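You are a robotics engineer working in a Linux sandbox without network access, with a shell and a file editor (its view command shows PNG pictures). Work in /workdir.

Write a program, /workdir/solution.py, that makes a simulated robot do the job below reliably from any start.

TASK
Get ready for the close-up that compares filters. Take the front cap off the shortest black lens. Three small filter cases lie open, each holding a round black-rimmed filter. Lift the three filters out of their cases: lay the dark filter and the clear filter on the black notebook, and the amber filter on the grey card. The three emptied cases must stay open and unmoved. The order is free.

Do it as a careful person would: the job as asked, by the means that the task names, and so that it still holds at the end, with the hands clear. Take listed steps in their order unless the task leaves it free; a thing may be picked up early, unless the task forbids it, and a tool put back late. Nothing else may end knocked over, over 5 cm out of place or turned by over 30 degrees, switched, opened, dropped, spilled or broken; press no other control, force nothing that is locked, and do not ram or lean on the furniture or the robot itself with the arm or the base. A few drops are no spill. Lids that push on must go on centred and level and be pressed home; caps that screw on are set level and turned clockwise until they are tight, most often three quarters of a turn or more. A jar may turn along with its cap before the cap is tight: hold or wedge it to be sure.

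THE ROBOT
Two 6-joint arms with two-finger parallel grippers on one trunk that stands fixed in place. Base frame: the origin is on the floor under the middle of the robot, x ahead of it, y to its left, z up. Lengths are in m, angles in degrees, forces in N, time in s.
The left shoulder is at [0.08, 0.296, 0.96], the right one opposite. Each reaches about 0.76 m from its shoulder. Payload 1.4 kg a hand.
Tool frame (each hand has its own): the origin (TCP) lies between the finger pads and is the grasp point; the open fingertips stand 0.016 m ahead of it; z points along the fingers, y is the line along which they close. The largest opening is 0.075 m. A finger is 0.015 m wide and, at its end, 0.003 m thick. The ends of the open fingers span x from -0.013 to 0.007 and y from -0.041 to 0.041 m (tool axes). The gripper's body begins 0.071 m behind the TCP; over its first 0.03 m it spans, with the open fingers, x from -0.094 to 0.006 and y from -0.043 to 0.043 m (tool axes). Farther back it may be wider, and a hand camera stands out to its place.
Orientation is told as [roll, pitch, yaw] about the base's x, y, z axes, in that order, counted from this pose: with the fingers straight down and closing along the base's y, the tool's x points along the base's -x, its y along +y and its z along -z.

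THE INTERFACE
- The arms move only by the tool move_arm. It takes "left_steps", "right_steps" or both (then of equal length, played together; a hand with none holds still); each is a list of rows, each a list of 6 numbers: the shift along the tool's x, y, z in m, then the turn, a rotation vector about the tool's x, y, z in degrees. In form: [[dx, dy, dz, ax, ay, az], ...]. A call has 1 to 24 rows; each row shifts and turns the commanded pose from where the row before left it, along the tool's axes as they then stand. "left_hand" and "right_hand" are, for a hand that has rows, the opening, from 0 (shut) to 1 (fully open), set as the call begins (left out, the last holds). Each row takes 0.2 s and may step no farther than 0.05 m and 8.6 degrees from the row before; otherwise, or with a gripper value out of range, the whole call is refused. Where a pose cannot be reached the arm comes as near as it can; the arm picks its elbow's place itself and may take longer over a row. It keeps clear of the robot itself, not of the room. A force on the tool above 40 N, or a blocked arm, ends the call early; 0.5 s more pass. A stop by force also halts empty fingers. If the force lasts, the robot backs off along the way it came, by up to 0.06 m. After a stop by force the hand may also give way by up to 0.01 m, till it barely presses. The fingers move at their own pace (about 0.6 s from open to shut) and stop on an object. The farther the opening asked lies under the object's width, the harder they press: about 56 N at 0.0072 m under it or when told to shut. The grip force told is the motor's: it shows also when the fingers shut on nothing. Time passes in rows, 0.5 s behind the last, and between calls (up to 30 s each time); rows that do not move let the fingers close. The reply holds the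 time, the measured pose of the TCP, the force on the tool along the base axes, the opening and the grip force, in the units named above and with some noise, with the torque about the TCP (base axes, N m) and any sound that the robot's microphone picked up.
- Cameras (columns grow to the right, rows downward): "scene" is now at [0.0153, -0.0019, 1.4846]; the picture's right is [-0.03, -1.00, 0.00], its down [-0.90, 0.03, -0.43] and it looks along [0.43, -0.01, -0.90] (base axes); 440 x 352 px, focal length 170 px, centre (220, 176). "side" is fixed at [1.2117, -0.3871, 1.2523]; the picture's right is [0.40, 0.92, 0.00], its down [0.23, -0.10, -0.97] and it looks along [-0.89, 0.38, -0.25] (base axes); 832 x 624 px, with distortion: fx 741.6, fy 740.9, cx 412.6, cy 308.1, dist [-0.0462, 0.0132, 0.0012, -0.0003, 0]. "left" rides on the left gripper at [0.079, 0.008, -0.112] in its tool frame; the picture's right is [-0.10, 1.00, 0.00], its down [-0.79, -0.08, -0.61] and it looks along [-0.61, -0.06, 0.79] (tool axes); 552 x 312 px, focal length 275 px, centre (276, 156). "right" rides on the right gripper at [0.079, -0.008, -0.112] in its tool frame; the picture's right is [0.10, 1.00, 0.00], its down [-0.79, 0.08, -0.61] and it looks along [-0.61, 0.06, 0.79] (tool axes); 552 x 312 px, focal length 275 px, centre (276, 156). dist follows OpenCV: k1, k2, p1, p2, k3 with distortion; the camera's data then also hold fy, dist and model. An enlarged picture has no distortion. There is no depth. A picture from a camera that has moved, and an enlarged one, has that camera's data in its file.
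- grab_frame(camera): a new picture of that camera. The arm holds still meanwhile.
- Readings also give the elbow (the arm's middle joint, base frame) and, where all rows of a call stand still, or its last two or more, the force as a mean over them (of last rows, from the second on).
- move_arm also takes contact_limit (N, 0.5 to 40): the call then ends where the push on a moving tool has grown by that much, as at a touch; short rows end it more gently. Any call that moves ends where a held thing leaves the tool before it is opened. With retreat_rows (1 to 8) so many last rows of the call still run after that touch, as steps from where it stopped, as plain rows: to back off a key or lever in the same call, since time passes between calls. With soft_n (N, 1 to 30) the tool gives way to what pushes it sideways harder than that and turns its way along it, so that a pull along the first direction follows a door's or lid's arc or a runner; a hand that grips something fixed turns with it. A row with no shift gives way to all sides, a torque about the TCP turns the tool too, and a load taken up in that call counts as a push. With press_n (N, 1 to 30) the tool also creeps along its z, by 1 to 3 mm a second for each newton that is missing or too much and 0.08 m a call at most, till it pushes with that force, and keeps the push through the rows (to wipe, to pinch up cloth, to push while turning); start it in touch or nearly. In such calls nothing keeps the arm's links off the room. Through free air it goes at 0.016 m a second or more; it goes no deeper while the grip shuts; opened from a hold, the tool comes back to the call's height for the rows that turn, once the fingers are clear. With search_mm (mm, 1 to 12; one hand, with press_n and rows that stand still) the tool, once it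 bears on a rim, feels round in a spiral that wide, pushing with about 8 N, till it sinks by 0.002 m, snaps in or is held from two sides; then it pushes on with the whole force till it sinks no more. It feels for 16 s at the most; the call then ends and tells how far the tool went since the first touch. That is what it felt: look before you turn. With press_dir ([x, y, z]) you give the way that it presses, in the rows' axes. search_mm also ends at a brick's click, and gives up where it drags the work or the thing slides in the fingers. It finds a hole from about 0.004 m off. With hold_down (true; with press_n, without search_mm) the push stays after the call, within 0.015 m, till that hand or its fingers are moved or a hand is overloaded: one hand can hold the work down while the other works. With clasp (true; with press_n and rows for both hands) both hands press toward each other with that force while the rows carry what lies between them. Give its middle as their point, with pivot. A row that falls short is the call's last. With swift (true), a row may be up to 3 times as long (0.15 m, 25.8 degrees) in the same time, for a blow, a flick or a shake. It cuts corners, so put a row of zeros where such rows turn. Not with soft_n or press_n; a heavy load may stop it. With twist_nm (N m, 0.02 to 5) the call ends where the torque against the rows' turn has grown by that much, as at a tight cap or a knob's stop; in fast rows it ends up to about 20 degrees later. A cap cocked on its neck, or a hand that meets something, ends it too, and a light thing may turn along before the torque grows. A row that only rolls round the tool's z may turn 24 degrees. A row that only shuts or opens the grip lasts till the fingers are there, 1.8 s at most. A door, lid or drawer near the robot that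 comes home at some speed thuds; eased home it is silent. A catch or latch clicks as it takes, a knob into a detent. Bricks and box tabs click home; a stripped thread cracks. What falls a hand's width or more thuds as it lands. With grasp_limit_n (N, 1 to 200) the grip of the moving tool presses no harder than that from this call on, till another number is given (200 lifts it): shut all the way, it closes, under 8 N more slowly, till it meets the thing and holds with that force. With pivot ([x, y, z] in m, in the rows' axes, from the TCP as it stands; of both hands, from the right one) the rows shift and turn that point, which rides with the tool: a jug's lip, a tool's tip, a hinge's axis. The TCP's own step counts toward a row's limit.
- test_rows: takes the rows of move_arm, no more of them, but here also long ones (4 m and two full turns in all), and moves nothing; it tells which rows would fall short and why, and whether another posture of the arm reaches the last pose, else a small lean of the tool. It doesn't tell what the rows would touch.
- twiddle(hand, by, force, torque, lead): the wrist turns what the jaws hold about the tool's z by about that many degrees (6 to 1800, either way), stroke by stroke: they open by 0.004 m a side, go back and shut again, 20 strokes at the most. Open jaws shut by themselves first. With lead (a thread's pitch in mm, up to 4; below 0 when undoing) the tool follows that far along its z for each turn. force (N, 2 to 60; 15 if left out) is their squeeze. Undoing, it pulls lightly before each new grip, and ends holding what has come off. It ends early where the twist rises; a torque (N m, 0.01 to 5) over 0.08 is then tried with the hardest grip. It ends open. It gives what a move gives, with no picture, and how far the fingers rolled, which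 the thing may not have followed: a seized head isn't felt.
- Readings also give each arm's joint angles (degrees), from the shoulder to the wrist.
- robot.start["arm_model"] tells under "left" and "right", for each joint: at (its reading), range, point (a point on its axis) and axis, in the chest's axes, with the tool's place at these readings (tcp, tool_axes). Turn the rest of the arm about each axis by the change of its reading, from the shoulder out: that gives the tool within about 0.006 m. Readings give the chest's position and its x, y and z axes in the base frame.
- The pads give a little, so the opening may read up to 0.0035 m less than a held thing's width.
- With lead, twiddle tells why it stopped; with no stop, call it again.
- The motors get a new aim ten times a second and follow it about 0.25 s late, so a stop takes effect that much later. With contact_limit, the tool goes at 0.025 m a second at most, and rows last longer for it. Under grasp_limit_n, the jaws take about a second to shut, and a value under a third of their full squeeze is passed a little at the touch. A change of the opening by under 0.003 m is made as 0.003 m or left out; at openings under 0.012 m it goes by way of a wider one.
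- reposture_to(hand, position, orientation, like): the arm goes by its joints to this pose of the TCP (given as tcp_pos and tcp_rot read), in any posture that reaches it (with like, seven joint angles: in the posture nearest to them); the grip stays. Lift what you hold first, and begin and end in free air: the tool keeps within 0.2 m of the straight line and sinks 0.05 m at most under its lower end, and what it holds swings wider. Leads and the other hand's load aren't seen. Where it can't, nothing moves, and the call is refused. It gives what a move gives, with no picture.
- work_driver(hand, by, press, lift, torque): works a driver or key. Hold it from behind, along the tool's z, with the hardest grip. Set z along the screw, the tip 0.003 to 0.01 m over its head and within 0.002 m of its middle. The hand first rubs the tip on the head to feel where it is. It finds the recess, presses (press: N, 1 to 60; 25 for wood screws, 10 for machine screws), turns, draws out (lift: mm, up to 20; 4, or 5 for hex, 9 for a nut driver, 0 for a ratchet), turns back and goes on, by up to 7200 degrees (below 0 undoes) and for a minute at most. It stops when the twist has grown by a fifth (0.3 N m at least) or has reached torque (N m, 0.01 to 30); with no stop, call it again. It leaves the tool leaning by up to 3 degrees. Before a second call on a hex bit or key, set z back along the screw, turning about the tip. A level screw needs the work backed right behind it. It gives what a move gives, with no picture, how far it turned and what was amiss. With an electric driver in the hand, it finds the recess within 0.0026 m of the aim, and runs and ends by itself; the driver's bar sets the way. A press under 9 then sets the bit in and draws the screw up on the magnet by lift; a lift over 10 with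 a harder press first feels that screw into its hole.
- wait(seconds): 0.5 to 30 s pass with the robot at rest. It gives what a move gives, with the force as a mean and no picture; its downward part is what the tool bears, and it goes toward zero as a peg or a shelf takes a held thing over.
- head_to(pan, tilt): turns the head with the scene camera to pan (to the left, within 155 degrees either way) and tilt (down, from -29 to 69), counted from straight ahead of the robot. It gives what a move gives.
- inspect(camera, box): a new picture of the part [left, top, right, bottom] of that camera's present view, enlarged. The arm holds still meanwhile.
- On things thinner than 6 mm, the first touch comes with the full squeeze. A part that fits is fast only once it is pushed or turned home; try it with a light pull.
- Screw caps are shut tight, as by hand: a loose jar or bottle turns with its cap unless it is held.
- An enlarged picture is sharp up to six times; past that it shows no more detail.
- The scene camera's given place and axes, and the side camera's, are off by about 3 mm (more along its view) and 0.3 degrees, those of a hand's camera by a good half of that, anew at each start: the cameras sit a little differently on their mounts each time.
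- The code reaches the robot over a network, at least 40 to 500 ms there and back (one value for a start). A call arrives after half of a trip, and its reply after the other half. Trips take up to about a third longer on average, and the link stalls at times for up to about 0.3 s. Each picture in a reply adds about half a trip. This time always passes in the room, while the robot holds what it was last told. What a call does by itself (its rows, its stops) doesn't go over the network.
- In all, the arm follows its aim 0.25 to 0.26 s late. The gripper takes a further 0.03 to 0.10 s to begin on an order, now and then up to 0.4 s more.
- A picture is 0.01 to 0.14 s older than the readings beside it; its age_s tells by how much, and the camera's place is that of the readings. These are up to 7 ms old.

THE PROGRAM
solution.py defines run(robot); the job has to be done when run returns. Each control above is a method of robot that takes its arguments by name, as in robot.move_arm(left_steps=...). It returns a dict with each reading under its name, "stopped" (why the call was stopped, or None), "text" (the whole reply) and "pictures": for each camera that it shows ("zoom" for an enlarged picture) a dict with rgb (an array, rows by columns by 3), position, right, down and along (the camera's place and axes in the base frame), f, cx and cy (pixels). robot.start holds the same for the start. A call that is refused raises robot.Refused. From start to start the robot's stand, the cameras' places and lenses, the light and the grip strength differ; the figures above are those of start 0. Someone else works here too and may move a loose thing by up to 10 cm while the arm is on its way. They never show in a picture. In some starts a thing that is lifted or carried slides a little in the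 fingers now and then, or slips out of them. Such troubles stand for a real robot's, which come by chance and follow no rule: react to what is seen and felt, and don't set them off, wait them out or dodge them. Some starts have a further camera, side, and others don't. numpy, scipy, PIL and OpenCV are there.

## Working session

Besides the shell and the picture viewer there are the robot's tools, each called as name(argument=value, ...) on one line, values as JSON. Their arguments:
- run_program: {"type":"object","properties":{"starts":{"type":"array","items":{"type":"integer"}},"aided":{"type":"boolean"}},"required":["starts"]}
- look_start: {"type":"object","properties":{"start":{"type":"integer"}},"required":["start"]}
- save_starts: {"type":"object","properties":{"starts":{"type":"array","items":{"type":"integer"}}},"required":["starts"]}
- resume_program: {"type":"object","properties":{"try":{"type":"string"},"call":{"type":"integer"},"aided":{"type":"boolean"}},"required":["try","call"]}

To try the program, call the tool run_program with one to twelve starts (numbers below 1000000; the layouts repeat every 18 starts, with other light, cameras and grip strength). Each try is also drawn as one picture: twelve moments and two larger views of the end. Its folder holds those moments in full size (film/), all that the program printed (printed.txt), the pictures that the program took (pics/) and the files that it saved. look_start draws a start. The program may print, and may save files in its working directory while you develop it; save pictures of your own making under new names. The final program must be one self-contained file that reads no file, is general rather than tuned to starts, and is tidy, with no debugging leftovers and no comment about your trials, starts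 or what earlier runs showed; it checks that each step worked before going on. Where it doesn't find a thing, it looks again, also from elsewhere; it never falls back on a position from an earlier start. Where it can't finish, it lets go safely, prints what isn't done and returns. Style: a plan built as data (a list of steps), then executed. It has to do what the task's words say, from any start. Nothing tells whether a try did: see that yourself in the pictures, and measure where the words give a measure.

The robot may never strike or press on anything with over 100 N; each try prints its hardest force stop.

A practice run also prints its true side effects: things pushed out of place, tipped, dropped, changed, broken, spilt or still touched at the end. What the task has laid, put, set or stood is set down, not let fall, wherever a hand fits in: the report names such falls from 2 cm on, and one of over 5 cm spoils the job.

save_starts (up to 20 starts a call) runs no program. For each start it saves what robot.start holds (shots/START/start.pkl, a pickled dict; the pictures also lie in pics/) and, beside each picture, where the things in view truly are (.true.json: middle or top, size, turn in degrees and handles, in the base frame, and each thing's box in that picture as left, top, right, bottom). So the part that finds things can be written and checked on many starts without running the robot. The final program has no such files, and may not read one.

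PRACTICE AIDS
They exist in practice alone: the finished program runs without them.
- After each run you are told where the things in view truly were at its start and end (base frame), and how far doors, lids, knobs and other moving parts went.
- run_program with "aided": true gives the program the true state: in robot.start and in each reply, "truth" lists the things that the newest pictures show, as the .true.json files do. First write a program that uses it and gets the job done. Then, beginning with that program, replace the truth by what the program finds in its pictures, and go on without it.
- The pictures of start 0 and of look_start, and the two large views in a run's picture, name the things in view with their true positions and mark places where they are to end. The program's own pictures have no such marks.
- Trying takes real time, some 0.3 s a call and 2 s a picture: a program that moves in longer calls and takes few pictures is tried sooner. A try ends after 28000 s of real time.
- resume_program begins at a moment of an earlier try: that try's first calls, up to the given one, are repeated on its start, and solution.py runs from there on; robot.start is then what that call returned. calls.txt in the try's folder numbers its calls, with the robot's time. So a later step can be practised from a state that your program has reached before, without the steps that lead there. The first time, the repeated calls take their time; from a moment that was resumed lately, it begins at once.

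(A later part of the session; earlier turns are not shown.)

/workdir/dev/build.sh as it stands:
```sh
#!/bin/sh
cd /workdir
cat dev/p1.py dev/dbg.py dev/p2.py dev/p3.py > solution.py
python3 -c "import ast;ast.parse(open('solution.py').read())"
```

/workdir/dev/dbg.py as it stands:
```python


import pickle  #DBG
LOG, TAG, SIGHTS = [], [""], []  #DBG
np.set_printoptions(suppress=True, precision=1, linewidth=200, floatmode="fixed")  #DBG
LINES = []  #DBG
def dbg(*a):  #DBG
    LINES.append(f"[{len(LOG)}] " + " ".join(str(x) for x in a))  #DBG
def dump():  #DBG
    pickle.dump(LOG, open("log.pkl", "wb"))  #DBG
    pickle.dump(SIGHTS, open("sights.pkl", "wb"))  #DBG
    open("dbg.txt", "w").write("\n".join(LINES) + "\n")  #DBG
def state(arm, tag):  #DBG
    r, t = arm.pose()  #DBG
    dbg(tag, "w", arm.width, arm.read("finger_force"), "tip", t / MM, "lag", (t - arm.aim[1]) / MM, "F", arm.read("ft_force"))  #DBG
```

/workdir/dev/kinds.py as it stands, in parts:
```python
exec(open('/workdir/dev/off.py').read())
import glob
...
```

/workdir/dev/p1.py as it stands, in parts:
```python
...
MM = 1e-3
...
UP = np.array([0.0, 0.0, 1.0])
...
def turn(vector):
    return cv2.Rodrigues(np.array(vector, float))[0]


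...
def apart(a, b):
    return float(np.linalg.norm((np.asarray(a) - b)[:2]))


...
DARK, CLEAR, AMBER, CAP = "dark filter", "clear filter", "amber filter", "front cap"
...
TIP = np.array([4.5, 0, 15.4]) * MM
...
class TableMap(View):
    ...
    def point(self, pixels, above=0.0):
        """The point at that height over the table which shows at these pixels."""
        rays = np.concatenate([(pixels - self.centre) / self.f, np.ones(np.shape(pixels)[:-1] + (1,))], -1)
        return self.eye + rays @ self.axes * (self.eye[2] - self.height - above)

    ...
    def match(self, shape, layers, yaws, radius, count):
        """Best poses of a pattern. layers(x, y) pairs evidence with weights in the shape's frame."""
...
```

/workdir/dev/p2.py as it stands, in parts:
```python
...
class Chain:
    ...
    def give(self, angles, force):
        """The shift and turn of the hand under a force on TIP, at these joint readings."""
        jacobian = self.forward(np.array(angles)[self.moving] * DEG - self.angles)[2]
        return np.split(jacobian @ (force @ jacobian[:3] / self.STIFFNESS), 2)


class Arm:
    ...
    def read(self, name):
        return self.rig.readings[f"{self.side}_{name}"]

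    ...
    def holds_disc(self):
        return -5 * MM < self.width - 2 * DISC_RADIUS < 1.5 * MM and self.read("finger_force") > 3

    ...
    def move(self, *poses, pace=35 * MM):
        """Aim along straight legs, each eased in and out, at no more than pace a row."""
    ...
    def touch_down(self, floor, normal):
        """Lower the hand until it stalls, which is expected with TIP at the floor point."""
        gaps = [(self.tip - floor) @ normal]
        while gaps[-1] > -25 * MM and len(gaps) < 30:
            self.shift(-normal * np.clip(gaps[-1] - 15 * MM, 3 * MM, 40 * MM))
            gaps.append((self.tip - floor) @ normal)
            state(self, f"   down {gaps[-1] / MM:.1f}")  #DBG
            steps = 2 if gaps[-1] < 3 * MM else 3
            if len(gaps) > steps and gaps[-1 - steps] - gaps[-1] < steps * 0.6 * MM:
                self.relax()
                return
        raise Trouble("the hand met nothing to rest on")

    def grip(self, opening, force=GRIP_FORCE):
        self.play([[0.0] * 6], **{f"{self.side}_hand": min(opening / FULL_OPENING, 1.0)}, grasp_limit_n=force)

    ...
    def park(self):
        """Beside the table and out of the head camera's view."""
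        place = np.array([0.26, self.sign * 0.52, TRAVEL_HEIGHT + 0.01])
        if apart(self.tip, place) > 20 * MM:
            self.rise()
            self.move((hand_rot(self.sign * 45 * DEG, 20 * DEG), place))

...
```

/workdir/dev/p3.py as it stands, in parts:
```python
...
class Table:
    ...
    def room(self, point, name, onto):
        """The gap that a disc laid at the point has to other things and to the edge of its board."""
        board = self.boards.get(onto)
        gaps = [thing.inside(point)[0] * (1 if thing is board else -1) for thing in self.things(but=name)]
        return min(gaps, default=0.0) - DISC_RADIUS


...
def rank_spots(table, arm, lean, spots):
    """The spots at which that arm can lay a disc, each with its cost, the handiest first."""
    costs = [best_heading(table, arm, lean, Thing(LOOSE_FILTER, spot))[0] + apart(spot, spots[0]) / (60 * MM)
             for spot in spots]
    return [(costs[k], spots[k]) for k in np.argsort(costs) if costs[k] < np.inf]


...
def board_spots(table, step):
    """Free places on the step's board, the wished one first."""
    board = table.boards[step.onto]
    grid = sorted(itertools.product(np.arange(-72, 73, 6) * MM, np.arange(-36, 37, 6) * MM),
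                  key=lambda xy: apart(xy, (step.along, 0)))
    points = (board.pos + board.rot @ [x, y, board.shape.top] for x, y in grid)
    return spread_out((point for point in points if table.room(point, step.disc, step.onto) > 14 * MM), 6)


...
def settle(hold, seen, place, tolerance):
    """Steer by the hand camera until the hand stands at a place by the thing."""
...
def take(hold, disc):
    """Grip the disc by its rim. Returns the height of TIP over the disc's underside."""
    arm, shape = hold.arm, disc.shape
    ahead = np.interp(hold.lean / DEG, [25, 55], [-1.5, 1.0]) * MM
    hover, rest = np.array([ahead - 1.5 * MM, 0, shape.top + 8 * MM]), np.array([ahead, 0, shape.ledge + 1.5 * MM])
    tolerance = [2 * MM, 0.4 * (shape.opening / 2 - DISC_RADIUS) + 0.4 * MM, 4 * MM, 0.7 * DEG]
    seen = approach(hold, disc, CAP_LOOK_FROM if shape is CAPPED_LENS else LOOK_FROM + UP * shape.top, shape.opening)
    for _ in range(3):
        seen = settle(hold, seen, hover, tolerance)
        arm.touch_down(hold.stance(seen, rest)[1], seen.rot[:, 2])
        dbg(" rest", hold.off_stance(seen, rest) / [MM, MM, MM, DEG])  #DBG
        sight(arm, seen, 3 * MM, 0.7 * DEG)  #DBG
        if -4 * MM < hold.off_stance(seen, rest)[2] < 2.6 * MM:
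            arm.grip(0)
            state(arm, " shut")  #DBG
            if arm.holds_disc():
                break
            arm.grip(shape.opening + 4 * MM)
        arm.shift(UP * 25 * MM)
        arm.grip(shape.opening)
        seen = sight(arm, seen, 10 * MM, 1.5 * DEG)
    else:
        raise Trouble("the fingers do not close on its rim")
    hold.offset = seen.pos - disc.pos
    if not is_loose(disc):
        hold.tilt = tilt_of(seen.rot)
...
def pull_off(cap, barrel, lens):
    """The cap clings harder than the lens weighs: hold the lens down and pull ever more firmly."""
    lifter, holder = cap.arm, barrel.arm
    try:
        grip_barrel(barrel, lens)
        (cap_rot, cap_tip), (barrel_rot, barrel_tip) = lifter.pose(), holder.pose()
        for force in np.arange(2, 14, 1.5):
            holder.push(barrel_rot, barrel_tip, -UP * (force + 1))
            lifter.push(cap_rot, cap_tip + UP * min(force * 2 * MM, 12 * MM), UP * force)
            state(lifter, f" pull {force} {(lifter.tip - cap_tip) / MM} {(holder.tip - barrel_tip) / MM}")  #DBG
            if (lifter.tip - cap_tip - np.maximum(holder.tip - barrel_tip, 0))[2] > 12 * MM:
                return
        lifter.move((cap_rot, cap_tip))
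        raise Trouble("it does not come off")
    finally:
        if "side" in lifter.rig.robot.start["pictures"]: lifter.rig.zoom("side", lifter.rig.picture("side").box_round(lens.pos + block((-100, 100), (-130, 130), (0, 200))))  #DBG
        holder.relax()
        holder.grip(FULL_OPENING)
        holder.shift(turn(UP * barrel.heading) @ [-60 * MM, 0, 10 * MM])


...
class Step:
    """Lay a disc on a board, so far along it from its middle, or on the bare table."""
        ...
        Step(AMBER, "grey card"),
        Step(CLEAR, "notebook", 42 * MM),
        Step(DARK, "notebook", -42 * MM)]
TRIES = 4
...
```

View /tmp/m.png

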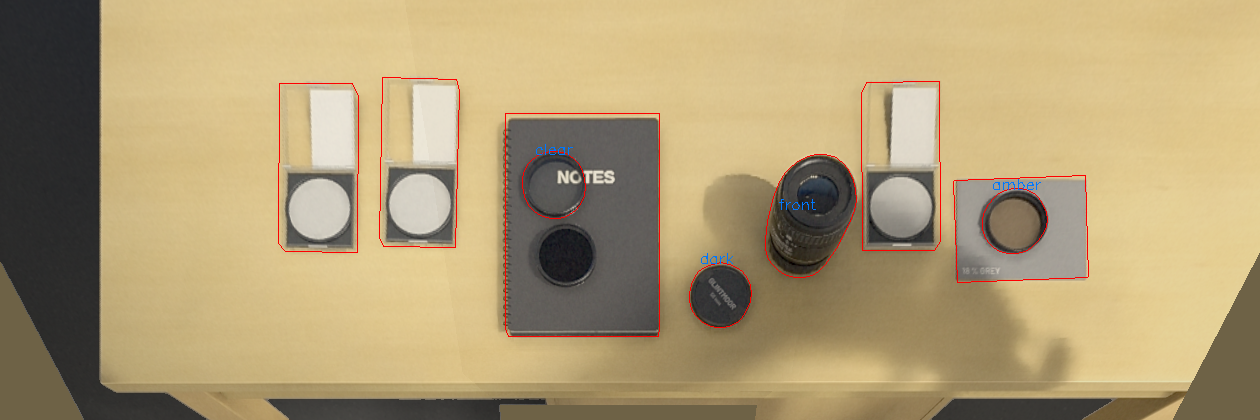

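```bash
cd /workdir && cat > dev/ed.py <<'EOF'
def sub(p, old, new):
    p='/workdir/dev/'+p+'.py'
    s=open(p).read(); assert s.count(old)==1,(p,old,s.count(old)); open(p,'w').write(s.replace(old,new))
EOF
cd dev && python3 - <<'EOF'
from ed import sub
sub('p2','''        """Lower the hand until it stalls, which is expected with TIP at the floor point."""
        gaps = [(self.tip - floor) @ normal]
        while gaps[-1] > -25 * MM and len(gaps) < 30:
            self.shift(-normal * np.clip(gaps[-1] - 15 * MM, 3 * MM, 40 * MM))
''','''        """Lower the hand until it stalls, which is expected with TIP at the floor point.

        What the hand does not follow becomes a push straight down, so that the fingers do not skid.
        """
        (rot, tip), gaps = self.aim, [(self.tip - floor) @ normal]
        shift, swing = self.chain.give(self.read("joint angles"), -normal)
        sunk, softness = 0.0, -shift @ normal
        while gaps[-1] > -25 * MM and len(gaps) < 30:
            step = np.clip(gaps[-1] - 15 * MM, 3 * MM, 40 * MM)
            sunk += step
            free = min(gaps[0] - gaps[-1] + step * (gaps[-1] > 2 * MM), sunk)
            force = (sunk - free) / softness
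            self.move((turn(swing * force) @ rot, tip - normal * free + shift * force), pace=12 * MM)
''')
sub('p3','''        holder.shift(turn(UP * barrel.heading) @ [-60 * MM, 0, 10 * MM])
''','''        holder.shift(turn(UP * barrel.heading) @ [-60 * MM, 0, 15 * MM], pace=20 * MM)
        holder.park()
''')
sub('p3','''    for _ in range(3):
        seen = settle(hold, seen, hover, tolerance)''','''    for narrowest in np.array([57.5, 57, 55.5]) * MM:
        seen = settle(hold, seen, hover, tolerance)''')
sub('p3','''            if arm.holds_disc():
                break
            arm.grip(shape.opening + 4 * MM)''','''            if arm.holds_disc() and arm.width > narrowest:
                break
            arm.grip(shape.opening + 4 * MM)''')
sub('p3','apart(spot, spots[0]) / (60 * MM)','apart(spot, spots[0]) / (35 * MM)')
sub('p3','table.room(point, step.disc, step.onto) > 14 * MM), 6)','table.room(point, step.disc, step.onto) > 16 * MM), 6)')
sub('p3','Step(CLEAR, "notebook", 42 * MM)','Step(CLEAR, "notebook", 44 * MM)')
sub('p3','Step(DARK, "notebook", -42 * MM)','Step(DARK, "notebook", -44 * MM)')
EOF
cd .. && dev/build.sh
```

```text
(no output)
```

run_program(starts=[0,2,4,5,6,7])

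```text
start 0: the program ran to its end; ended at 253 s after 181 calls; force stops 0; side effects: none; picture: runs/014_start0/film.png
truly, at the start (base frame, m): standard prime lens middle [0.48, -0.12, 0.936], turned -90.0 degrees; 58mm neutral density filter middle [0.511, 0.36, 0.907], turned 115.0 degrees; notebook middle [0.49, 0.1, 0.906], turned -90.0 degrees; 58mm UV filter middle [0.51, 0.26, 0.907], turned 55.0 degrees; 58mm warming filter middle [0.51, -0.22, 0.907], turned 115.0 degrees; plastic grey card middle [0.49, -0.34, 0.901], turned -90.0 degrees; 58mm UV filter case middle [0.51, 0.26, 0.904], turned 90.0 degrees; 58mm warming filter case middle [0.51, -0.22, 0.904], turned 90.0 degrees; standard prime rear cap middle [0.48, -0.12, 0.907], turned -90.0 degrees; standard lens focus ring middle [0.48, -0.12, 0.949], turned to 0.0 degrees (shut 0.0, open 110.0); standard prime front cap middle [0.48, -0.12, 0.965], turned -90.0 degrees; 58mm neutral density filter case middle [0.51, 0.36, 0.904], turned 90.0 degrees; 58mm UV filter case lid middle [0.589, 0.26, 0.905], turned to 175.0 degrees (shut 0.0, open 175.0); 58mm warming filter case lid middle [0.589, -0.22, 0.905], turned to 175.0 degrees (shut 0.0, open 175.0); 58mm neutral density filter case lid middle [0.589, 0.36, 0.905], turned to 175.0 degrees (shut 0.0, open 175.0)
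truly, at the end (base frame, m): standard prime lens middle [0.479, -0.12, 0.936], turned -90.0 degrees; 58mm neutral density filter middle [0.46, 0.108, 0.916], turned 60.0 degrees; notebook middle [0.49, 0.1, 0.906], turned -90.0 degrees; 58mm UV filter middle [0.541, 0.098, 0.916], turned 55.0 degrees; 58mm warming filter middle [0.493, -0.331, 0.905], turned 80.0 degrees; plastic grey card middle [0.49, -0.34, 0.901], turned -90.0 degrees; 58mm neutral density filter case middle [0.51, 0.361, 0.904], turned 90.0 degrees; 58mm UV filter case middle [0.511, 0.261, 0.904], turned 89.0 degrees; 58mm neutral density filter case lid middle [0.589, 0.361, 0.905], turned to 175.0 degrees (shut 0.0, open 175.0); 58mm warming filter case middle [0.509, -0.221, 0.904], turned 90.0 degrees; 58mm UV filter case lid middle [0.59, 0.259, 0.905], turned to 175.0 degrees (shut 0.0, open 175.0)
truly, parts that move: standard lens focus ring turns from 0 (shut) to 110 (open) degrees: 0 at the start, 0 to 0.3 on the way, 0.1 at the end; 58mm UV filter case lid turns from 0 (shut) to 175 (open) degrees: 175 at the start, 175 to 175 on the way, 175 at the end; 58mm warming filter case lid turns from 0 (shut) to 175 (open) degrees: 175 at the start, 175 to 175 on the way, 175 at the end; 58mm neutral density filter case lid turns from 0 (shut) to 175 (open) degrees: 175 at the start, 175 to 175 on the way, 175 at the end; 77mm polarizing filter case lid turns from 0 (shut) to 175 (open) degrees: -0 at the start, -0 to -0 on the way, -0 at the end; 77mm polarizer ring turns from 0 (shut) to 360 (open) degrees: -0 at the start, -0 to -0 on the way, -0 at the end; standard prime focus switch slides from 0 (shut) to 4 (open) mm: 0 at the start, 0 to 0 on the way, 0 at the end; 58mm polarizing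 filter case lid turns from 0 (shut) to 175 (open) degrees: -0 at the start, -0 to -0 on the way, -0 at the end
amber filter: the right arm stopped: stopped in row 11 (right hand): the held thing left the tool; the commanded pose is now the measured one

start 2: the program ran to its end; ended at 469 s after 364 calls; force stops 0; side effects: none; picture: runs/014_start2/film.png
truly, at the start (base frame, m): standard prime lens middle [0.53, -0.12, 0.936], turned -90.0 degrees; 58mm neutral density filter middle [0.561, 0.36, 0.907], turned 115.0 degrees; notebook middle [0.54, 0.1, 0.906], turned -90.0 degrees; 58mm UV filter middle [0.56, 0.26, 0.907], turned 55.0 degrees; 58mm warming filter middle [0.56, -0.22, 0.907], turned 115.0 degrees; plastic grey card middle [0.54, -0.34, 0.901], turned -90.0 degrees; 58mm UV filter case middle [0.56, 0.26, 0.904], turned 90.0 degrees; 58mm neutral density filter case middle [0.56, 0.36, 0.904], turned 90.0 degrees; 58mm warming filter case middle [0.56, -0.22, 0.904], turned 90.0 degrees; standard prime rear cap middle [0.53, -0.12, 0.907], turned -90.0 degrees; standard lens focus ring middle [0.53, -0.12, 0.949], turned to 0.0 degrees (shut 0.0, open 110.0); standard prime front cap middle [0.53, -0.12, 0.965], turned -90.0 degrees; 58mm UV filter case lid middle [0.639, 0.26, 0.905], turned to 175.0 degrees (shut 0.0, open 175.0); 58mm neutral density filter case lid middle [0.639, 0.36, 0.905], turned to 175.0 degrees (shut 0.0, open 175.0); 58mm warming filter case lid middle [0.639, -0.22, 0.905], turned to 175.0 degrees (shut 0.0, open 175.0)
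truly, at the end (base frame, m): standard prime lens middle [0.531, -0.121, 0.936], turned -90.0 degrees; 58mm neutral density filter middle [0.496, 0.104, 0.916], turned 78.0 degrees; notebook middle [0.54, 0.1, 0.906], turned -90.0 degrees; 58mm UV filter middle [0.595, 0.099, 0.916], turned 50.0 degrees; 58mm warming filter middle [0.54, -0.34, 0.905], turned 82.0 degrees; plastic grey card middle [0.54, -0.34, 0.901], turned -90.0 degrees; 58mm neutral density filter case middle [0.56, 0.36, 0.904], turned 90.0 degrees; 58mm UV filter case middle [0.575, 0.258, 0.904], turned 86.0 degrees; 58mm neutral density filter case lid middle [0.639, 0.36, 0.905], turned to 175.0 degrees (shut 0.0, open 175.0)
truly, parts that move: standard lens focus ring turns from 0 (shut) to 110 (open) degrees: 0 at the start, 0 to 0 on the way, 0 at the end; 58mm UV filter case lid turns from 0 (shut) to 175 (open) degrees: 175 at the start, 175 to 175 on the way, 175 at the end; 58mm neutral density filter case lid turns from 0 (shut) to 175 (open) degrees: 175 at the start, 175 to 175 on the way, 175 at the end; 58mm warming filter case lid turns from 0 (shut) to 175 (open) degrees: 175 at the start, 175 to 175 on the way, 175 at the end; 77mm polarizing filter case lid turns from 0 (shut) to 175 (open) degrees: -0 at the start, -0 to -0 on the way, -0 at the end; 77mm polarizer ring turns from 0 (shut) to 360 (open) degrees: -0 at the start, -0 to -0 on the way, -0 at the end; standard prime focus switch slides from 0 (shut) to 4 (open) mm: 0 at the start, 0 to 0 on the way, 0 at the end; wide lens focus ring turns from 0 (shut) to 110 (open) degrees: 0 at the start, 0 to 0 on the way, 0 at the end
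clear filter: the fingers do not close on its rim
clear filter: the fingers do not close on its rim
dark filter: the left arm stopped: stopped in row 10 (left hand): the held thing left the tool; the commanded pose is now the measured one

start 4: the program ran to its end; ended at 251 s after 177 calls; force stops 0; side effects: none; picture: runs/014_start4/film.png
truly, at the start (base frame, m): standard prime lens middle [0.48, -0.17, 0.936], turned -90.0 degrees; 58mm neutral density filter middle [0.511, 0.31, 0.907], turned 115.0 degrees; notebook middle [0.49, 0.05, 0.906], turned -90.0 degrees; 58mm UV filter middle [0.51, 0.21, 0.907], turned 55.0 degrees; 58mm warming filter middle [0.51, -0.27, 0.907], turned 115.0 degrees; plastic grey card middle [0.49, -0.39, 0.901], turned -90.0 degrees; standard prime rear cap middle [0.48, -0.17, 0.907], turned -90.0 degrees; standard lens focus ring middle [0.48, -0.17, 0.949], turned to 0.0 degrees (shut 0.0, open 110.0); 58mm UV filter case middle [0.51, 0.21, 0.904], turned 90.0 degrees; standard prime front cap middle [0.48, -0.17, 0.965], turned -90.0 degrees; 58mm warming filter case middle [0.51, -0.27, 0.904], turned 90.0 degrees; 58mm neutral density filter case middle [0.51, 0.31, 0.904], turned 90.0 degrees; 58mm UV filter case lid middle [0.589, 0.21, 0.905], turned to 175.0 degrees (shut 0.0, open 175.0); 58mm neutral density filter case lid middle [0.589, 0.31, 0.905], turned to 175.0 degrees (shut 0.0, open 175.0); 58mm warming filter case lid middle [0.589, -0.27, 0.905], turned to 175.0 degrees (shut 0.0, open 175.0)
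truly, at the end (base frame, m): standard prime lens middle [0.482, -0.168, 0.936], turned -93.0 degrees; 58mm neutral density filter middle [0.511, 0.31, 0.907], turned 115.0 degrees; notebook middle [0.49, 0.05, 0.906], turned -90.0 degrees; 58mm UV filter middle [0.511, 0.208, 0.907], turned 50.0 degrees; 58mm warming filter middle [0.496, -0.386, 0.905], turned 89.0 degrees; plastic grey card middle [0.49, -0.39, 0.901], turned -90.0 degrees; 58mm UV filter case middle [0.512, 0.209, 0.904], turned 88.0 degrees; 58mm UV filter case lid middle [0.591, 0.206, 0.905], turned to 175.0 degrees (shut 0.0, open 175.0); 58mm neutral density filter case middle [0.51, 0.31, 0.904], turned 90.0 degrees; 58mm neutral density filter case lid middle [0.589, 0.31, 0.905], turned to 175.0 degrees (shut 0.0, open 175.0); standard prime front cap middle [0.412, -0.113, 0.904], turned -167.0 degrees; standard lens focus ring middle [0.482, -0.168, 0.949], turned to 0.0 degrees (shut 0.0, open 110.0); standard prime rear cap middle [0.482, -0.168, 0.907], turned -93.0 degrees; 58mm polarizer ring middle [0.857, 0.037, 0.923], turned to 0.0 degrees (shut 0.0, open 360.0); 58mm polarizing filter case lid middle [0.857, 0.038, 0.926], turned to -0.0 degrees (shut 0.0, open 175.0); 58mm warming filter case middle [0.514, -0.265, 0.904], turned 93.0 degrees
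truly, parts that move: standard lens focus ring turns from 0 (shut) to 110 (open) degrees: 0 at the start, 0 to 0 on the way, 0 at the end; 58mm UV filter case lid turns from 0 (shut) to 175 (open) degrees: 175 at the start, 175 to 175 on the way, 175 at the end; 58mm neutral density filter case lid turns from 0 (shut) to 175 (open) degrees: 175 at the start, 175 to 175 on the way, 175 at the end; 58mm warming filter case lid turns from 0 (shut) to 175 (open) degrees: 175 at the start, 175 to 175 on the way, 175 at the end; 77mm polarizing filter case lid turns from 0 (shut) to 175 (open) degrees: -0 at the start, -0 to -0 on the way, -0 at the end; 77mm polarizer ring turns from 0 (shut) to 360 (open) degrees: -0 at the start, -0 to -0 on the way, -0 at the end; standard prime focus switch slides from 0 (shut) to 4 (open) mm: 0 at the start, 0 to 0 on the way, 0 at the end; wide lens focus ring turns from 0 (shut) to 110 (open) degrees: 0 at the start, 0 to 0 on the way, 0 at the end
clear filter: it slipped out of the fingers
Not done: the left arm stopped: stopped in row 1 (left hand): the held thing left the tool; the commanded pose is now the measured one

start 5: the program ran to its end; ended at 338 s after 217 calls; force stops 0; side effects: none; picture: runs/014_start5/film.png
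truly, at the start (base frame, m): standard prime lens middle [0.53, -0.12, 0.936], turned -90.0 degrees; 58mm neutral density filter middle [0.561, 0.36, 0.907], turned 115.0 degrees; notebook middle [0.54, 0.1, 0.906], turned -90.0 degrees; 58mm UV filter middle [0.56, 0.26, 0.907], turned 55.0 degrees; 58mm warming filter middle [0.56, -0.22, 0.907], turned 115.0 degrees; plastic grey card middle [0.54, -0.34, 0.901], turned -90.0 degrees; 58mm UV filter case middle [0.56, 0.26, 0.904], turned 90.0 degrees; 58mm neutral density filter case middle [0.56, 0.36, 0.904], turned 90.0 degrees; 58mm warming filter case middle [0.56, -0.22, 0.904], turned 90.0 degrees; standard prime rear cap middle [0.53, -0.12, 0.907], turned -90.0 degrees; standard lens focus ring middle [0.53, -0.12, 0.949], turned to 0.0 degrees (shut 0.0, open 110.0); standard prime front cap middle [0.53, -0.12, 0.965], turned -90.0 degrees; 58mm UV filter case lid middle [0.639, 0.26, 0.905], turned to 175.0 degrees (shut 0.0, open 175.0); 58mm neutral density filter case lid middle [0.639, 0.36, 0.905], turned to 175.0 degrees (shut 0.0, open 175.0); 58mm warming filter case lid middle [0.639, -0.22, 0.905], turned to 175.0 degrees (shut 0.0, open 175.0)
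truly, at the end (base frame, m): standard prime lens middle [0.529, -0.119, 0.936], turned -91.0 degrees; 58mm neutral density filter middle [0.546, 0.19, 0.912], turned 66.0 degrees; notebook middle [0.54, 0.1, 0.906], turned -90.0 degrees; 58mm UV filter middle [0.559, 0.254, 0.909], turned 40.0 degrees; 58mm warming filter middle [0.534, -0.335, 0.905], turned 65.0 degrees; plastic grey card middle [0.54, -0.34, 0.901], turned -90.0 degrees; 58mm UV filter case middle [0.558, 0.258, 0.904], turned 90.0 degrees; 58mm UV filter case lid middle [0.637, 0.257, 0.905], turned to 175.0 degrees (shut 0.0, open 175.0); 58mm neutral density filter case lid middle [0.663, 0.357, 0.905], turned to 175.0 degrees (shut 0.0, open 175.0); 58mm neutral density filter case middle [0.586, 0.374, 0.904], turned 77.0 degrees; standard prime front cap middle [0.492, -0.064, 0.904], turned -176.0 degrees; 58mm polarizing filter case lid middle [0.907, 0.088, 0.926], turned to -0.0 degrees (shut 0.0, open 175.0); 58mm polarizer ring middle [0.907, 0.087, 0.923], turned to 0.0 degrees (shut 0.0, open 360.0); 58mm polarizing filter middle [0.907, 0.087, 0.919], turned -28.0 degrees; 58mm polarizing filter case middle [0.907, 0.088, 0.917], turned -53.0 degrees; standard lens focus ring middle [0.529, -0.119, 0.949], turned to 1.8 degrees (shut 0.0, open 110.0)
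truly, parts that move: standard lens focus ring turns from 0 (shut) to 110 (open) degrees: 0 at the start, 0 to 1.8 on the way, 1.8 at the end; 58mm UV filter case lid turns from 0 (shut) to 175 (open) degrees: 175 at the start, 175 to 175 on the way, 175 at the end; 58mm neutral density filter case lid turns from 0 (shut) to 175 (open) degrees: 175 at the start, 175 to 175 on the way, 175 at the end; 58mm warming filter case lid turns from 0 (shut) to 175 (open) degrees: 175 at the start, 175 to 175 on the way, 175 at the end; 77mm polarizing filter case lid turns from 0 (shut) to 175 (open) degrees: -0 at the start, -0 to -0 on the way, -0 at the end; 77mm polarizer ring turns from 0 (shut) to 360 (open) degrees: -0 at the start, -0 to -0 on the way, -0 at the end; standard prime focus switch slides from 0 (shut) to 4 (open) mm: 0 at the start, 0 to 0 on the way, 0 at the end; wide lens focus ring turns from 0 (shut) to 110 (open) degrees: 0 at the start, 0 to 0 on the way, 0 at the end
front cap: the right arm stopped: stopped in row 16 (right hand): the held thing left the tool; the commanded pose is now the measured one
amber filter: the right arm stopped: stopped in row 1 (right hand): the held thing left the tool; the commanded pose is now the measured one
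clear filter: the left arm stopped: stopped in row 2 (left hand): the held thing left the tool; the commanded pose is now the measured one
clear filter: the hand camera does not find it where it was
clear filter: the hand camera does not find it where it was
clear filter: the hand camera does not find it where it was
dark filter: the left arm stopped: stopped in row 18 (left hand): the held thing left the tool; the commanded pose is now the measured one
dark filter: the hand camera does not find it where it was
dark filter: the hand camera does not find it where it was
Not done: the left arm stopped: out of reach

start 6: the program ran to its end; ended at 230 s after 158 calls; force stops 0; side effects: none; picture: runs/014_start6/film.png
truly, at the start (base frame, m): standard prime lens middle [0.48, -0.12, 0.936], turned -90.0 degrees; 58mm neutral density filter middle [0.511, 0.36, 0.907], turned 115.0 degrees; notebook middle [0.49, 0.1, 0.906], turned -90.0 degrees; 58mm UV filter middle [0.51, 0.26, 0.907], turned 55.0 degrees; 58mm warming filter middle [0.51, -0.22, 0.907], turned 115.0 degrees; plastic grey card middle [0.49, -0.34, 0.901], turned -90.0 degrees; 58mm UV filter case middle [0.51, 0.26, 0.904], turned 90.0 degrees; 58mm warming filter case middle [0.51, -0.22, 0.904], turned 90.0 degrees; 58mm neutral density filter case middle [0.51, 0.36, 0.904], turned 90.0 degrees; standard prime rear cap middle [0.48, -0.12, 0.907], turned -90.0 degrees; standard lens focus ring middle [0.48, -0.12, 0.949], turned to 0.0 degrees (shut 0.0, open 110.0); standard prime front cap middle [0.48, -0.12, 0.965], turned -90.0 degrees; 58mm UV filter case lid middle [0.589, 0.26, 0.905], turned to 175.0 degrees (shut 0.0, open 175.0); 58mm warming filter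 case lid middle [0.589, -0.22, 0.905], turned to 175.0 degrees (shut 0.0, open 175.0); 58mm neutral density filter case lid middle [0.589, 0.36, 0.905], turned to 175.0 degrees (shut 0.0, open 175.0)
truly, at the end (base frame, m): standard prime lens middle [0.48, -0.12, 0.936], turned -89.0 degrees; 58mm neutral density filter middle [0.511, 0.36, 0.907], turned 115.0 degrees; notebook middle [0.49, 0.1, 0.906], turned -90.0 degrees; 58mm UV filter middle [0.536, 0.096, 0.916], turned 56.0 degrees; 58mm warming filter middle [0.488, -0.336, 0.905], turned 80.0 degrees; plastic grey card middle [0.49, -0.34, 0.901], turned -90.0 degrees; standard prime front cap middle [0.46, -0.033, 0.904], turned 157.0 degrees; 58mm UV filter case middle [0.511, 0.261, 0.904], turned 89.0 degrees; 58mm UV filter case lid middle [0.59, 0.259, 0.905], turned to 175.0 degrees (shut 0.0, open 175.0); standard lens focus ring middle [0.48, -0.12, 0.949], turned to -0.0 degrees (shut 0.0, open 110.0); standard prime rear cap middle [0.48, -0.12, 0.907], turned -89.0 degrees; 58mm neutral density filter case middle [0.51, 0.36, 0.904], turned 90.0 degrees; 58mm neutral density filter case lid middle [0.589, 0.36, 0.905], turned to 175.0 degrees (shut 0.0, open 175.0); 58mm polarizing filter case lid middle [0.857, 0.088, 0.926], turned to -0.0 degrees (shut 0.0, open 175.0); 58mm polarizer ring middle [0.857, 0.087, 0.923], turned to 0.0 degrees (shut 0.0, open 360.0); 58mm polarizing filter middle [0.857, 0.087, 0.919], turned -28.0 degrees
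truly, parts that move: standard lens focus ring turns from 0 (shut) to 110 (open) degrees: 0 at the start, 0 to 0 on the way, -0 at the end; 58mm UV filter case lid turns from 0 (shut) to 175 (open) degrees: 175 at the start, 175 to 175 on the way, 175 at the end; 58mm warming filter case lid turns from 0 (shut) to 175 (open) degrees: 175 at the start, 175 to 175 on the way, 175 at the end; 58mm neutral density filter case lid turns from 0 (shut) to 175 (open) degrees: 175 at the start, 175 to 175 on the way, 175 at the end; 77mm polarizing filter case lid turns from 0 (shut) to 175 (open) degrees: -0 at the start, -0 to -0 on the way, -0 at the end; 77mm polarizer ring turns from 0 (shut) to 360 (open) degrees: -0 at the start, -0 to -0 on the way, -0 at the end; standard prime focus switch slides from 0 (shut) to 4 (open) mm: 0 at the start, 0 to 0 on the way, 0 at the end; wide lens focus ring turns from 0 (shut) to 110 (open) degrees: 0 at the start, 0 to 0 on the way, 0 at the end
Not done: the left arm stopped: out of reach

start 7: the program ran to its end; ended at 382 s after 243 calls; force stops 0; side effects: none; picture: runs/014_start7/film.png
truly, at the start (base frame, m): standard prime lens middle [0.48, -0.17, 0.936], turned -90.0 degrees; 58mm neutral density filter middle [0.511, 0.31, 0.907], turned 115.0 degrees; notebook middle [0.49, 0.05, 0.906], turned -90.0 degrees; 58mm UV filter middle [0.51, 0.21, 0.907], turned 55.0 degrees; 58mm warming filter middle [0.51, -0.27, 0.907], turned 115.0 degrees; plastic grey card middle [0.49, -0.39, 0.901], turned -90.0 degrees; standard prime rear cap middle [0.48, -0.17, 0.907], turned -90.0 degrees; standard lens focus ring middle [0.48, -0.17, 0.949], turned to 0.0 degrees (shut 0.0, open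 110.0); 58mm warming filter case middle [0.51, -0.27, 0.904], turned 90.0 degrees; standard prime front cap middle [0.48, -0.17, 0.965], turned -90.0 degrees; 58mm UV filter case middle [0.51, 0.21, 0.904], turned 90.0 degrees; 58mm neutral density filter case middle [0.51, 0.31, 0.904], turned 90.0 degrees; 58mm warming filter case lid middle [0.589, -0.27, 0.905], turned to 175.0 degrees (shut 0.0, open 175.0); 58mm UV filter case lid middle [0.589, 0.21, 0.905], turned to 175.0 degrees (shut 0.0, open 175.0); 58mm neutral density filter case lid middle [0.589, 0.31, 0.905], turned to 175.0 degrees (shut 0.0, open 175.0)
truly, at the end (base frame, m): standard prime lens middle [0.482, -0.171, 0.936], turned -90.0 degrees; 58mm neutral density filter middle [0.446, 0.055, 0.916], turned 90.0 degrees; notebook middle [0.49, 0.051, 0.906], turned -90.0 degrees; 58mm UV filter middle [0.542, 0.05, 0.916], turned 43.0 degrees; 58mm warming filter middle [0.487, -0.38, 0.905], turned 70.0 degrees; plastic grey card middle [0.49, -0.39, 0.901], turned -90.0 degrees; 58mm neutral density filter case middle [0.511, 0.309, 0.904], turned 90.0 degrees; 58mm warming filter case middle [0.509, -0.269, 0.904], turned 90.0 degrees; 58mm neutral density filter case lid middle [0.59, 0.31, 0.905], turned to 175.0 degrees (shut 0.0, open 175.0); standard lens focus ring middle [0.482, -0.171, 0.949], turned to 0.0 degrees (shut 0.0, open 110.0); 58mm UV filter case middle [0.515, 0.207, 0.904], turned 85.0 degrees; standard prime rear cap middle [0.482, -0.171, 0.907], turned -90.0 degrees; 58mm warming filter case lid middle [0.588, -0.268, 0.905], turned to 175.0 degrees (shut 0.0, open 175.0); standard prime front cap middle [0.42, -0.119, 0.904], turned -165.0 degrees
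truly, parts that move: standard lens focus ring turns from 0 (shut) to 110 (open) degrees: 0 at the start, 0 to 0 on the way, 0 at the end; 58mm warming filter case lid turns from 0 (shut) to 175 (open) degrees: 175 at the start, 175 to 175 on the way, 175 at the end; 58mm UV filter case lid turns from 0 (shut) to 175 (open) degrees: 175 at the start, 175 to 175 on the way, 175 at the end; 58mm neutral density filter case lid turns from 0 (shut) to 175 (open) degrees: 175 at the start, 175 to 175 on the way, 175 at the end; 77mm polarizing filter case lid turns from 0 (shut) to 175 (open) degrees: -0 at the start, -0 to -0 on the way, -0 at the end; 77mm polarizer ring turns from 0 (shut) to 360 (open) degrees: -0 at the start, -0 to -0 on the way, -0 at the end; standard prime focus switch slides from 0 (shut) to 4 (open) mm: 0 at the start, 0 to 0 on the way, 0 at the end; 58mm polarizing filter case lid turns from 0 (shut) to 175 (open) degrees: -0 at the start, -0 to -0 on the way, -0 at the end
clear filter: the hand camera does not find it where it was
dark filter: the left arm stopped: stopped in row 1 (left hand): the held thing left the tool; the commanded pose is now the measured one
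```

```bash
cd /workdir && cat > dev/grips.py <<'EOF'
import sys,re
for d in sys.argv[1:]:
    cur=''
    for l in open(f'/workdir/runs/{d}/dbg.txt'):
        l=l.strip(); k=l.split(']')[0][1:]; b=l.split(']',1)[1].strip()
        if b.startswith('FETCH'): print(cur); cur=f'{d[4:]} [{k}] '+re.sub(r' \[.*','',b[6:]).replace(' filter','')
        elif b.startswith('rest'): cur+=' |'+re.sub(r'\s+',' ',b[4:]); last=None
        elif re.match(r'(shut|up|over|down|pull)',b):
            m=re.search(r'w (\S+) (\S+)',b); w=float(m[1])*1e3
            if b.startswith('down') and float(m[2])<3: continue
            if last is None or abs(w-last)>.2 or b.startswith('over'): cur+=f' {b.split()[0]}:{w:.1f}'
            last=w
        elif b.startswith('TROUBLE'): cur+=' !! '+b[8:].replace('stopped','')[:70]
    print(cur)
EOF
python3 dev/grips.py 013_start1 013_start3 014_start0 014_start2 014_start4 014_start5 014_start6 014_start7
```

```text
start1 [9] front cap right 55 81 | [ 1.4 0.7 -0.8 -0.2] shut:58.9 over:58.9
start1 [80] amber right 24 34 | [ 1.8 -0.5 0.9 -0.3] shut:58.6 over:58.6
start1 [121] clear left 28 -22 | [ 4.1 0.4 1.7 -0.1] shut:56.3 over:56.3
start1 [159] dark left 24 21 | [ 0.8 -0.1 2.1 0.2] shut:58.9 over:58.9

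start3 [9] front cap right 55 87 | [ 0.6 -1.8 0.3 -0.2] shut:59.3 over:59.3
start3 [78] amber right 24 31 | [-0.5 -1.5 1.8 -0.0] shut:58.8 over:58.8
start3 [116] clear left 24 -24 | [ 0.7 2.6 2.5 -0.5] shut:58.8 over:58.8
start3 [158] dark left 24 29 | [ 4.3 -0.6 1.1 -0.3] shut:58.7 over:58.7

start0 [9] front cap right 55 87 | [ 0.1 0.2 -0.7 0.3] shut:59.2 over:58.9
start0 [77] amber right 24 30 | [-2.3 -1.3 1.2 -0.2] shut:58.9 !! the right arm :  in row 11 (right hand): the held thing left the tool;
start0 [105] clear left 28 -24 | [-1.1 0.1 1.9 -0.2] shut:58.0 over:58.0
start0 [142] dark left 24 28 | [-3.3 -1.0 0.9 -0.1] shut:59.2 over:59.2

start2 [9] front cap right 55 84 | [-0.8 -0.6 1.1 0.0] shut:58.9 over:58.9
start2 [83] amber right 28 30 | [-2.2 -0.7 0.9 -0.0] shut:59.2 over:59.2
start2 [122] clear left 36 -24 | [ 0.3 -0.3 3.6 -0.2] | [-1.6 -0.4 3.3 0.2] | [ 0.6 -0.3 3.2 -0.3] !! the fingers do not close on its rim
start2 [182] clear left 36 -24 | [ 1.6 -0.6 0.3 -0.2] shut:56.4 | [-4.7 -1.4 1.6 0.1] shut:56.4 | [-0.9 -1.2 2.6 0.3] !! the fingers do not close on its rim
start2 [246] clear left 36 -25 | [-1.9 -0.9 0.6 -0.2] shut:58.0 up:56.1 over:56.1
start2 [285] dark left 28 27 | [ 0.9 -0.9 1.4 -0.2] shut:58.9 !! the left arm :  in row 10 (left hand): the held thing left the tool; t
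start2 [325] dark left 24 2 | [-0.5 -4.0 0.4 0.3] shut:58.9 over:58.9

start4 [9] front cap right 55 81 | [-0.0 0.6 -0.9 -0.4] shut:60.1 pull:58.9 over:58.9
start4 [81] amber right 24 24 | [-2.6 0.2 0.2 0.8] shut:56.2 | [-0.4 0.7 0.8 0.4] shut:58.9 over:58.9 down:58.5 down:58.9
start4 [141] clear left 32 -21 | [-2.9 -0.1 1.9 -0.3] shut:56.2 | [-0.9 -1.8 1.2 -0.2] shut:58.1 !! it slipped out of the fingers

start5 [9] front cap right 55 81 | [-1.8 0.3 -0.7 -0.2] shut:59.1 !! the right arm :  in row 16 (right hand): the held thing left the tool;
start5 [67] amber right 28 29 | [ 0.8 1.9 1.5 -0.0] shut:59.0 over:58.8 !! the right arm :  in row 1 (right hand): the held thing left the tool; 
start5 [101] clear left 36 -24 | [-0.6 -1.9 1.1 0.0] shut:58.6 !! the left arm :  in row 2 (left hand): the held thing left the tool; th
start5 [125] clear left 36 -25 !! the hand camera does not find it where it was
start5 [137] clear left 36 -25 !! the hand camera does not find it where it was
start5 [149] clear left 36 -25 !! the hand camera does not find it where it was
start5 [159] dark left 28 27 | [-2.6 -2.0 1.2 -0.1] shut:0.0 | [-2.4 -0.3 0.4 0.0] shut:58.6 !! the left arm :  in row 18 (left hand): the held thing left the tool; t
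start5 [201] dark left 32 -43 !! the hand camera does not find it where it was
start5 [211] dark left 32 -43 !! the hand camera does not find it where it was

start6 [9] front cap right 55 87 | [-1.7 0.8 -1.1 -0.3] shut:59.1 over:59.1
start6 [85] amber right 24 29 | [-1.7 -0.3 1.1 -0.1] shut:59.1 over:59.1
start6 [127] clear left 28 -25 | [-1.6 1.0 1.7 0.1] shut:58.6 over:58.6

start7 [9] front cap right 55 81 | [-2.1 1.2 -1.1 -0.1] shut:60.1 pull:59.1 over:59.1
start7 [85] amber right 24 33 | [ 0.8 1.6 1.7 -0.4] shut:58.7 over:58.7
start7 [126] clear left 32 -23 | [-0.6 0.8 0.9 0.1] !! the hand camera does not find it where it was
start7 [149] clear left 32 -23 | [-1.8 -1.9 -0.7 -0.3] shut:56.4 | [ 0.5 -1.6 1.3 -0.6] shut:58.7 over:58.7
start7 [210] dark left 24 20 | [-1.0 -1.4 1.2 -0.1] shut:58.7 over:58.7 !! the left arm :  in row 1 (left hand): the held thing left the tool; th
```

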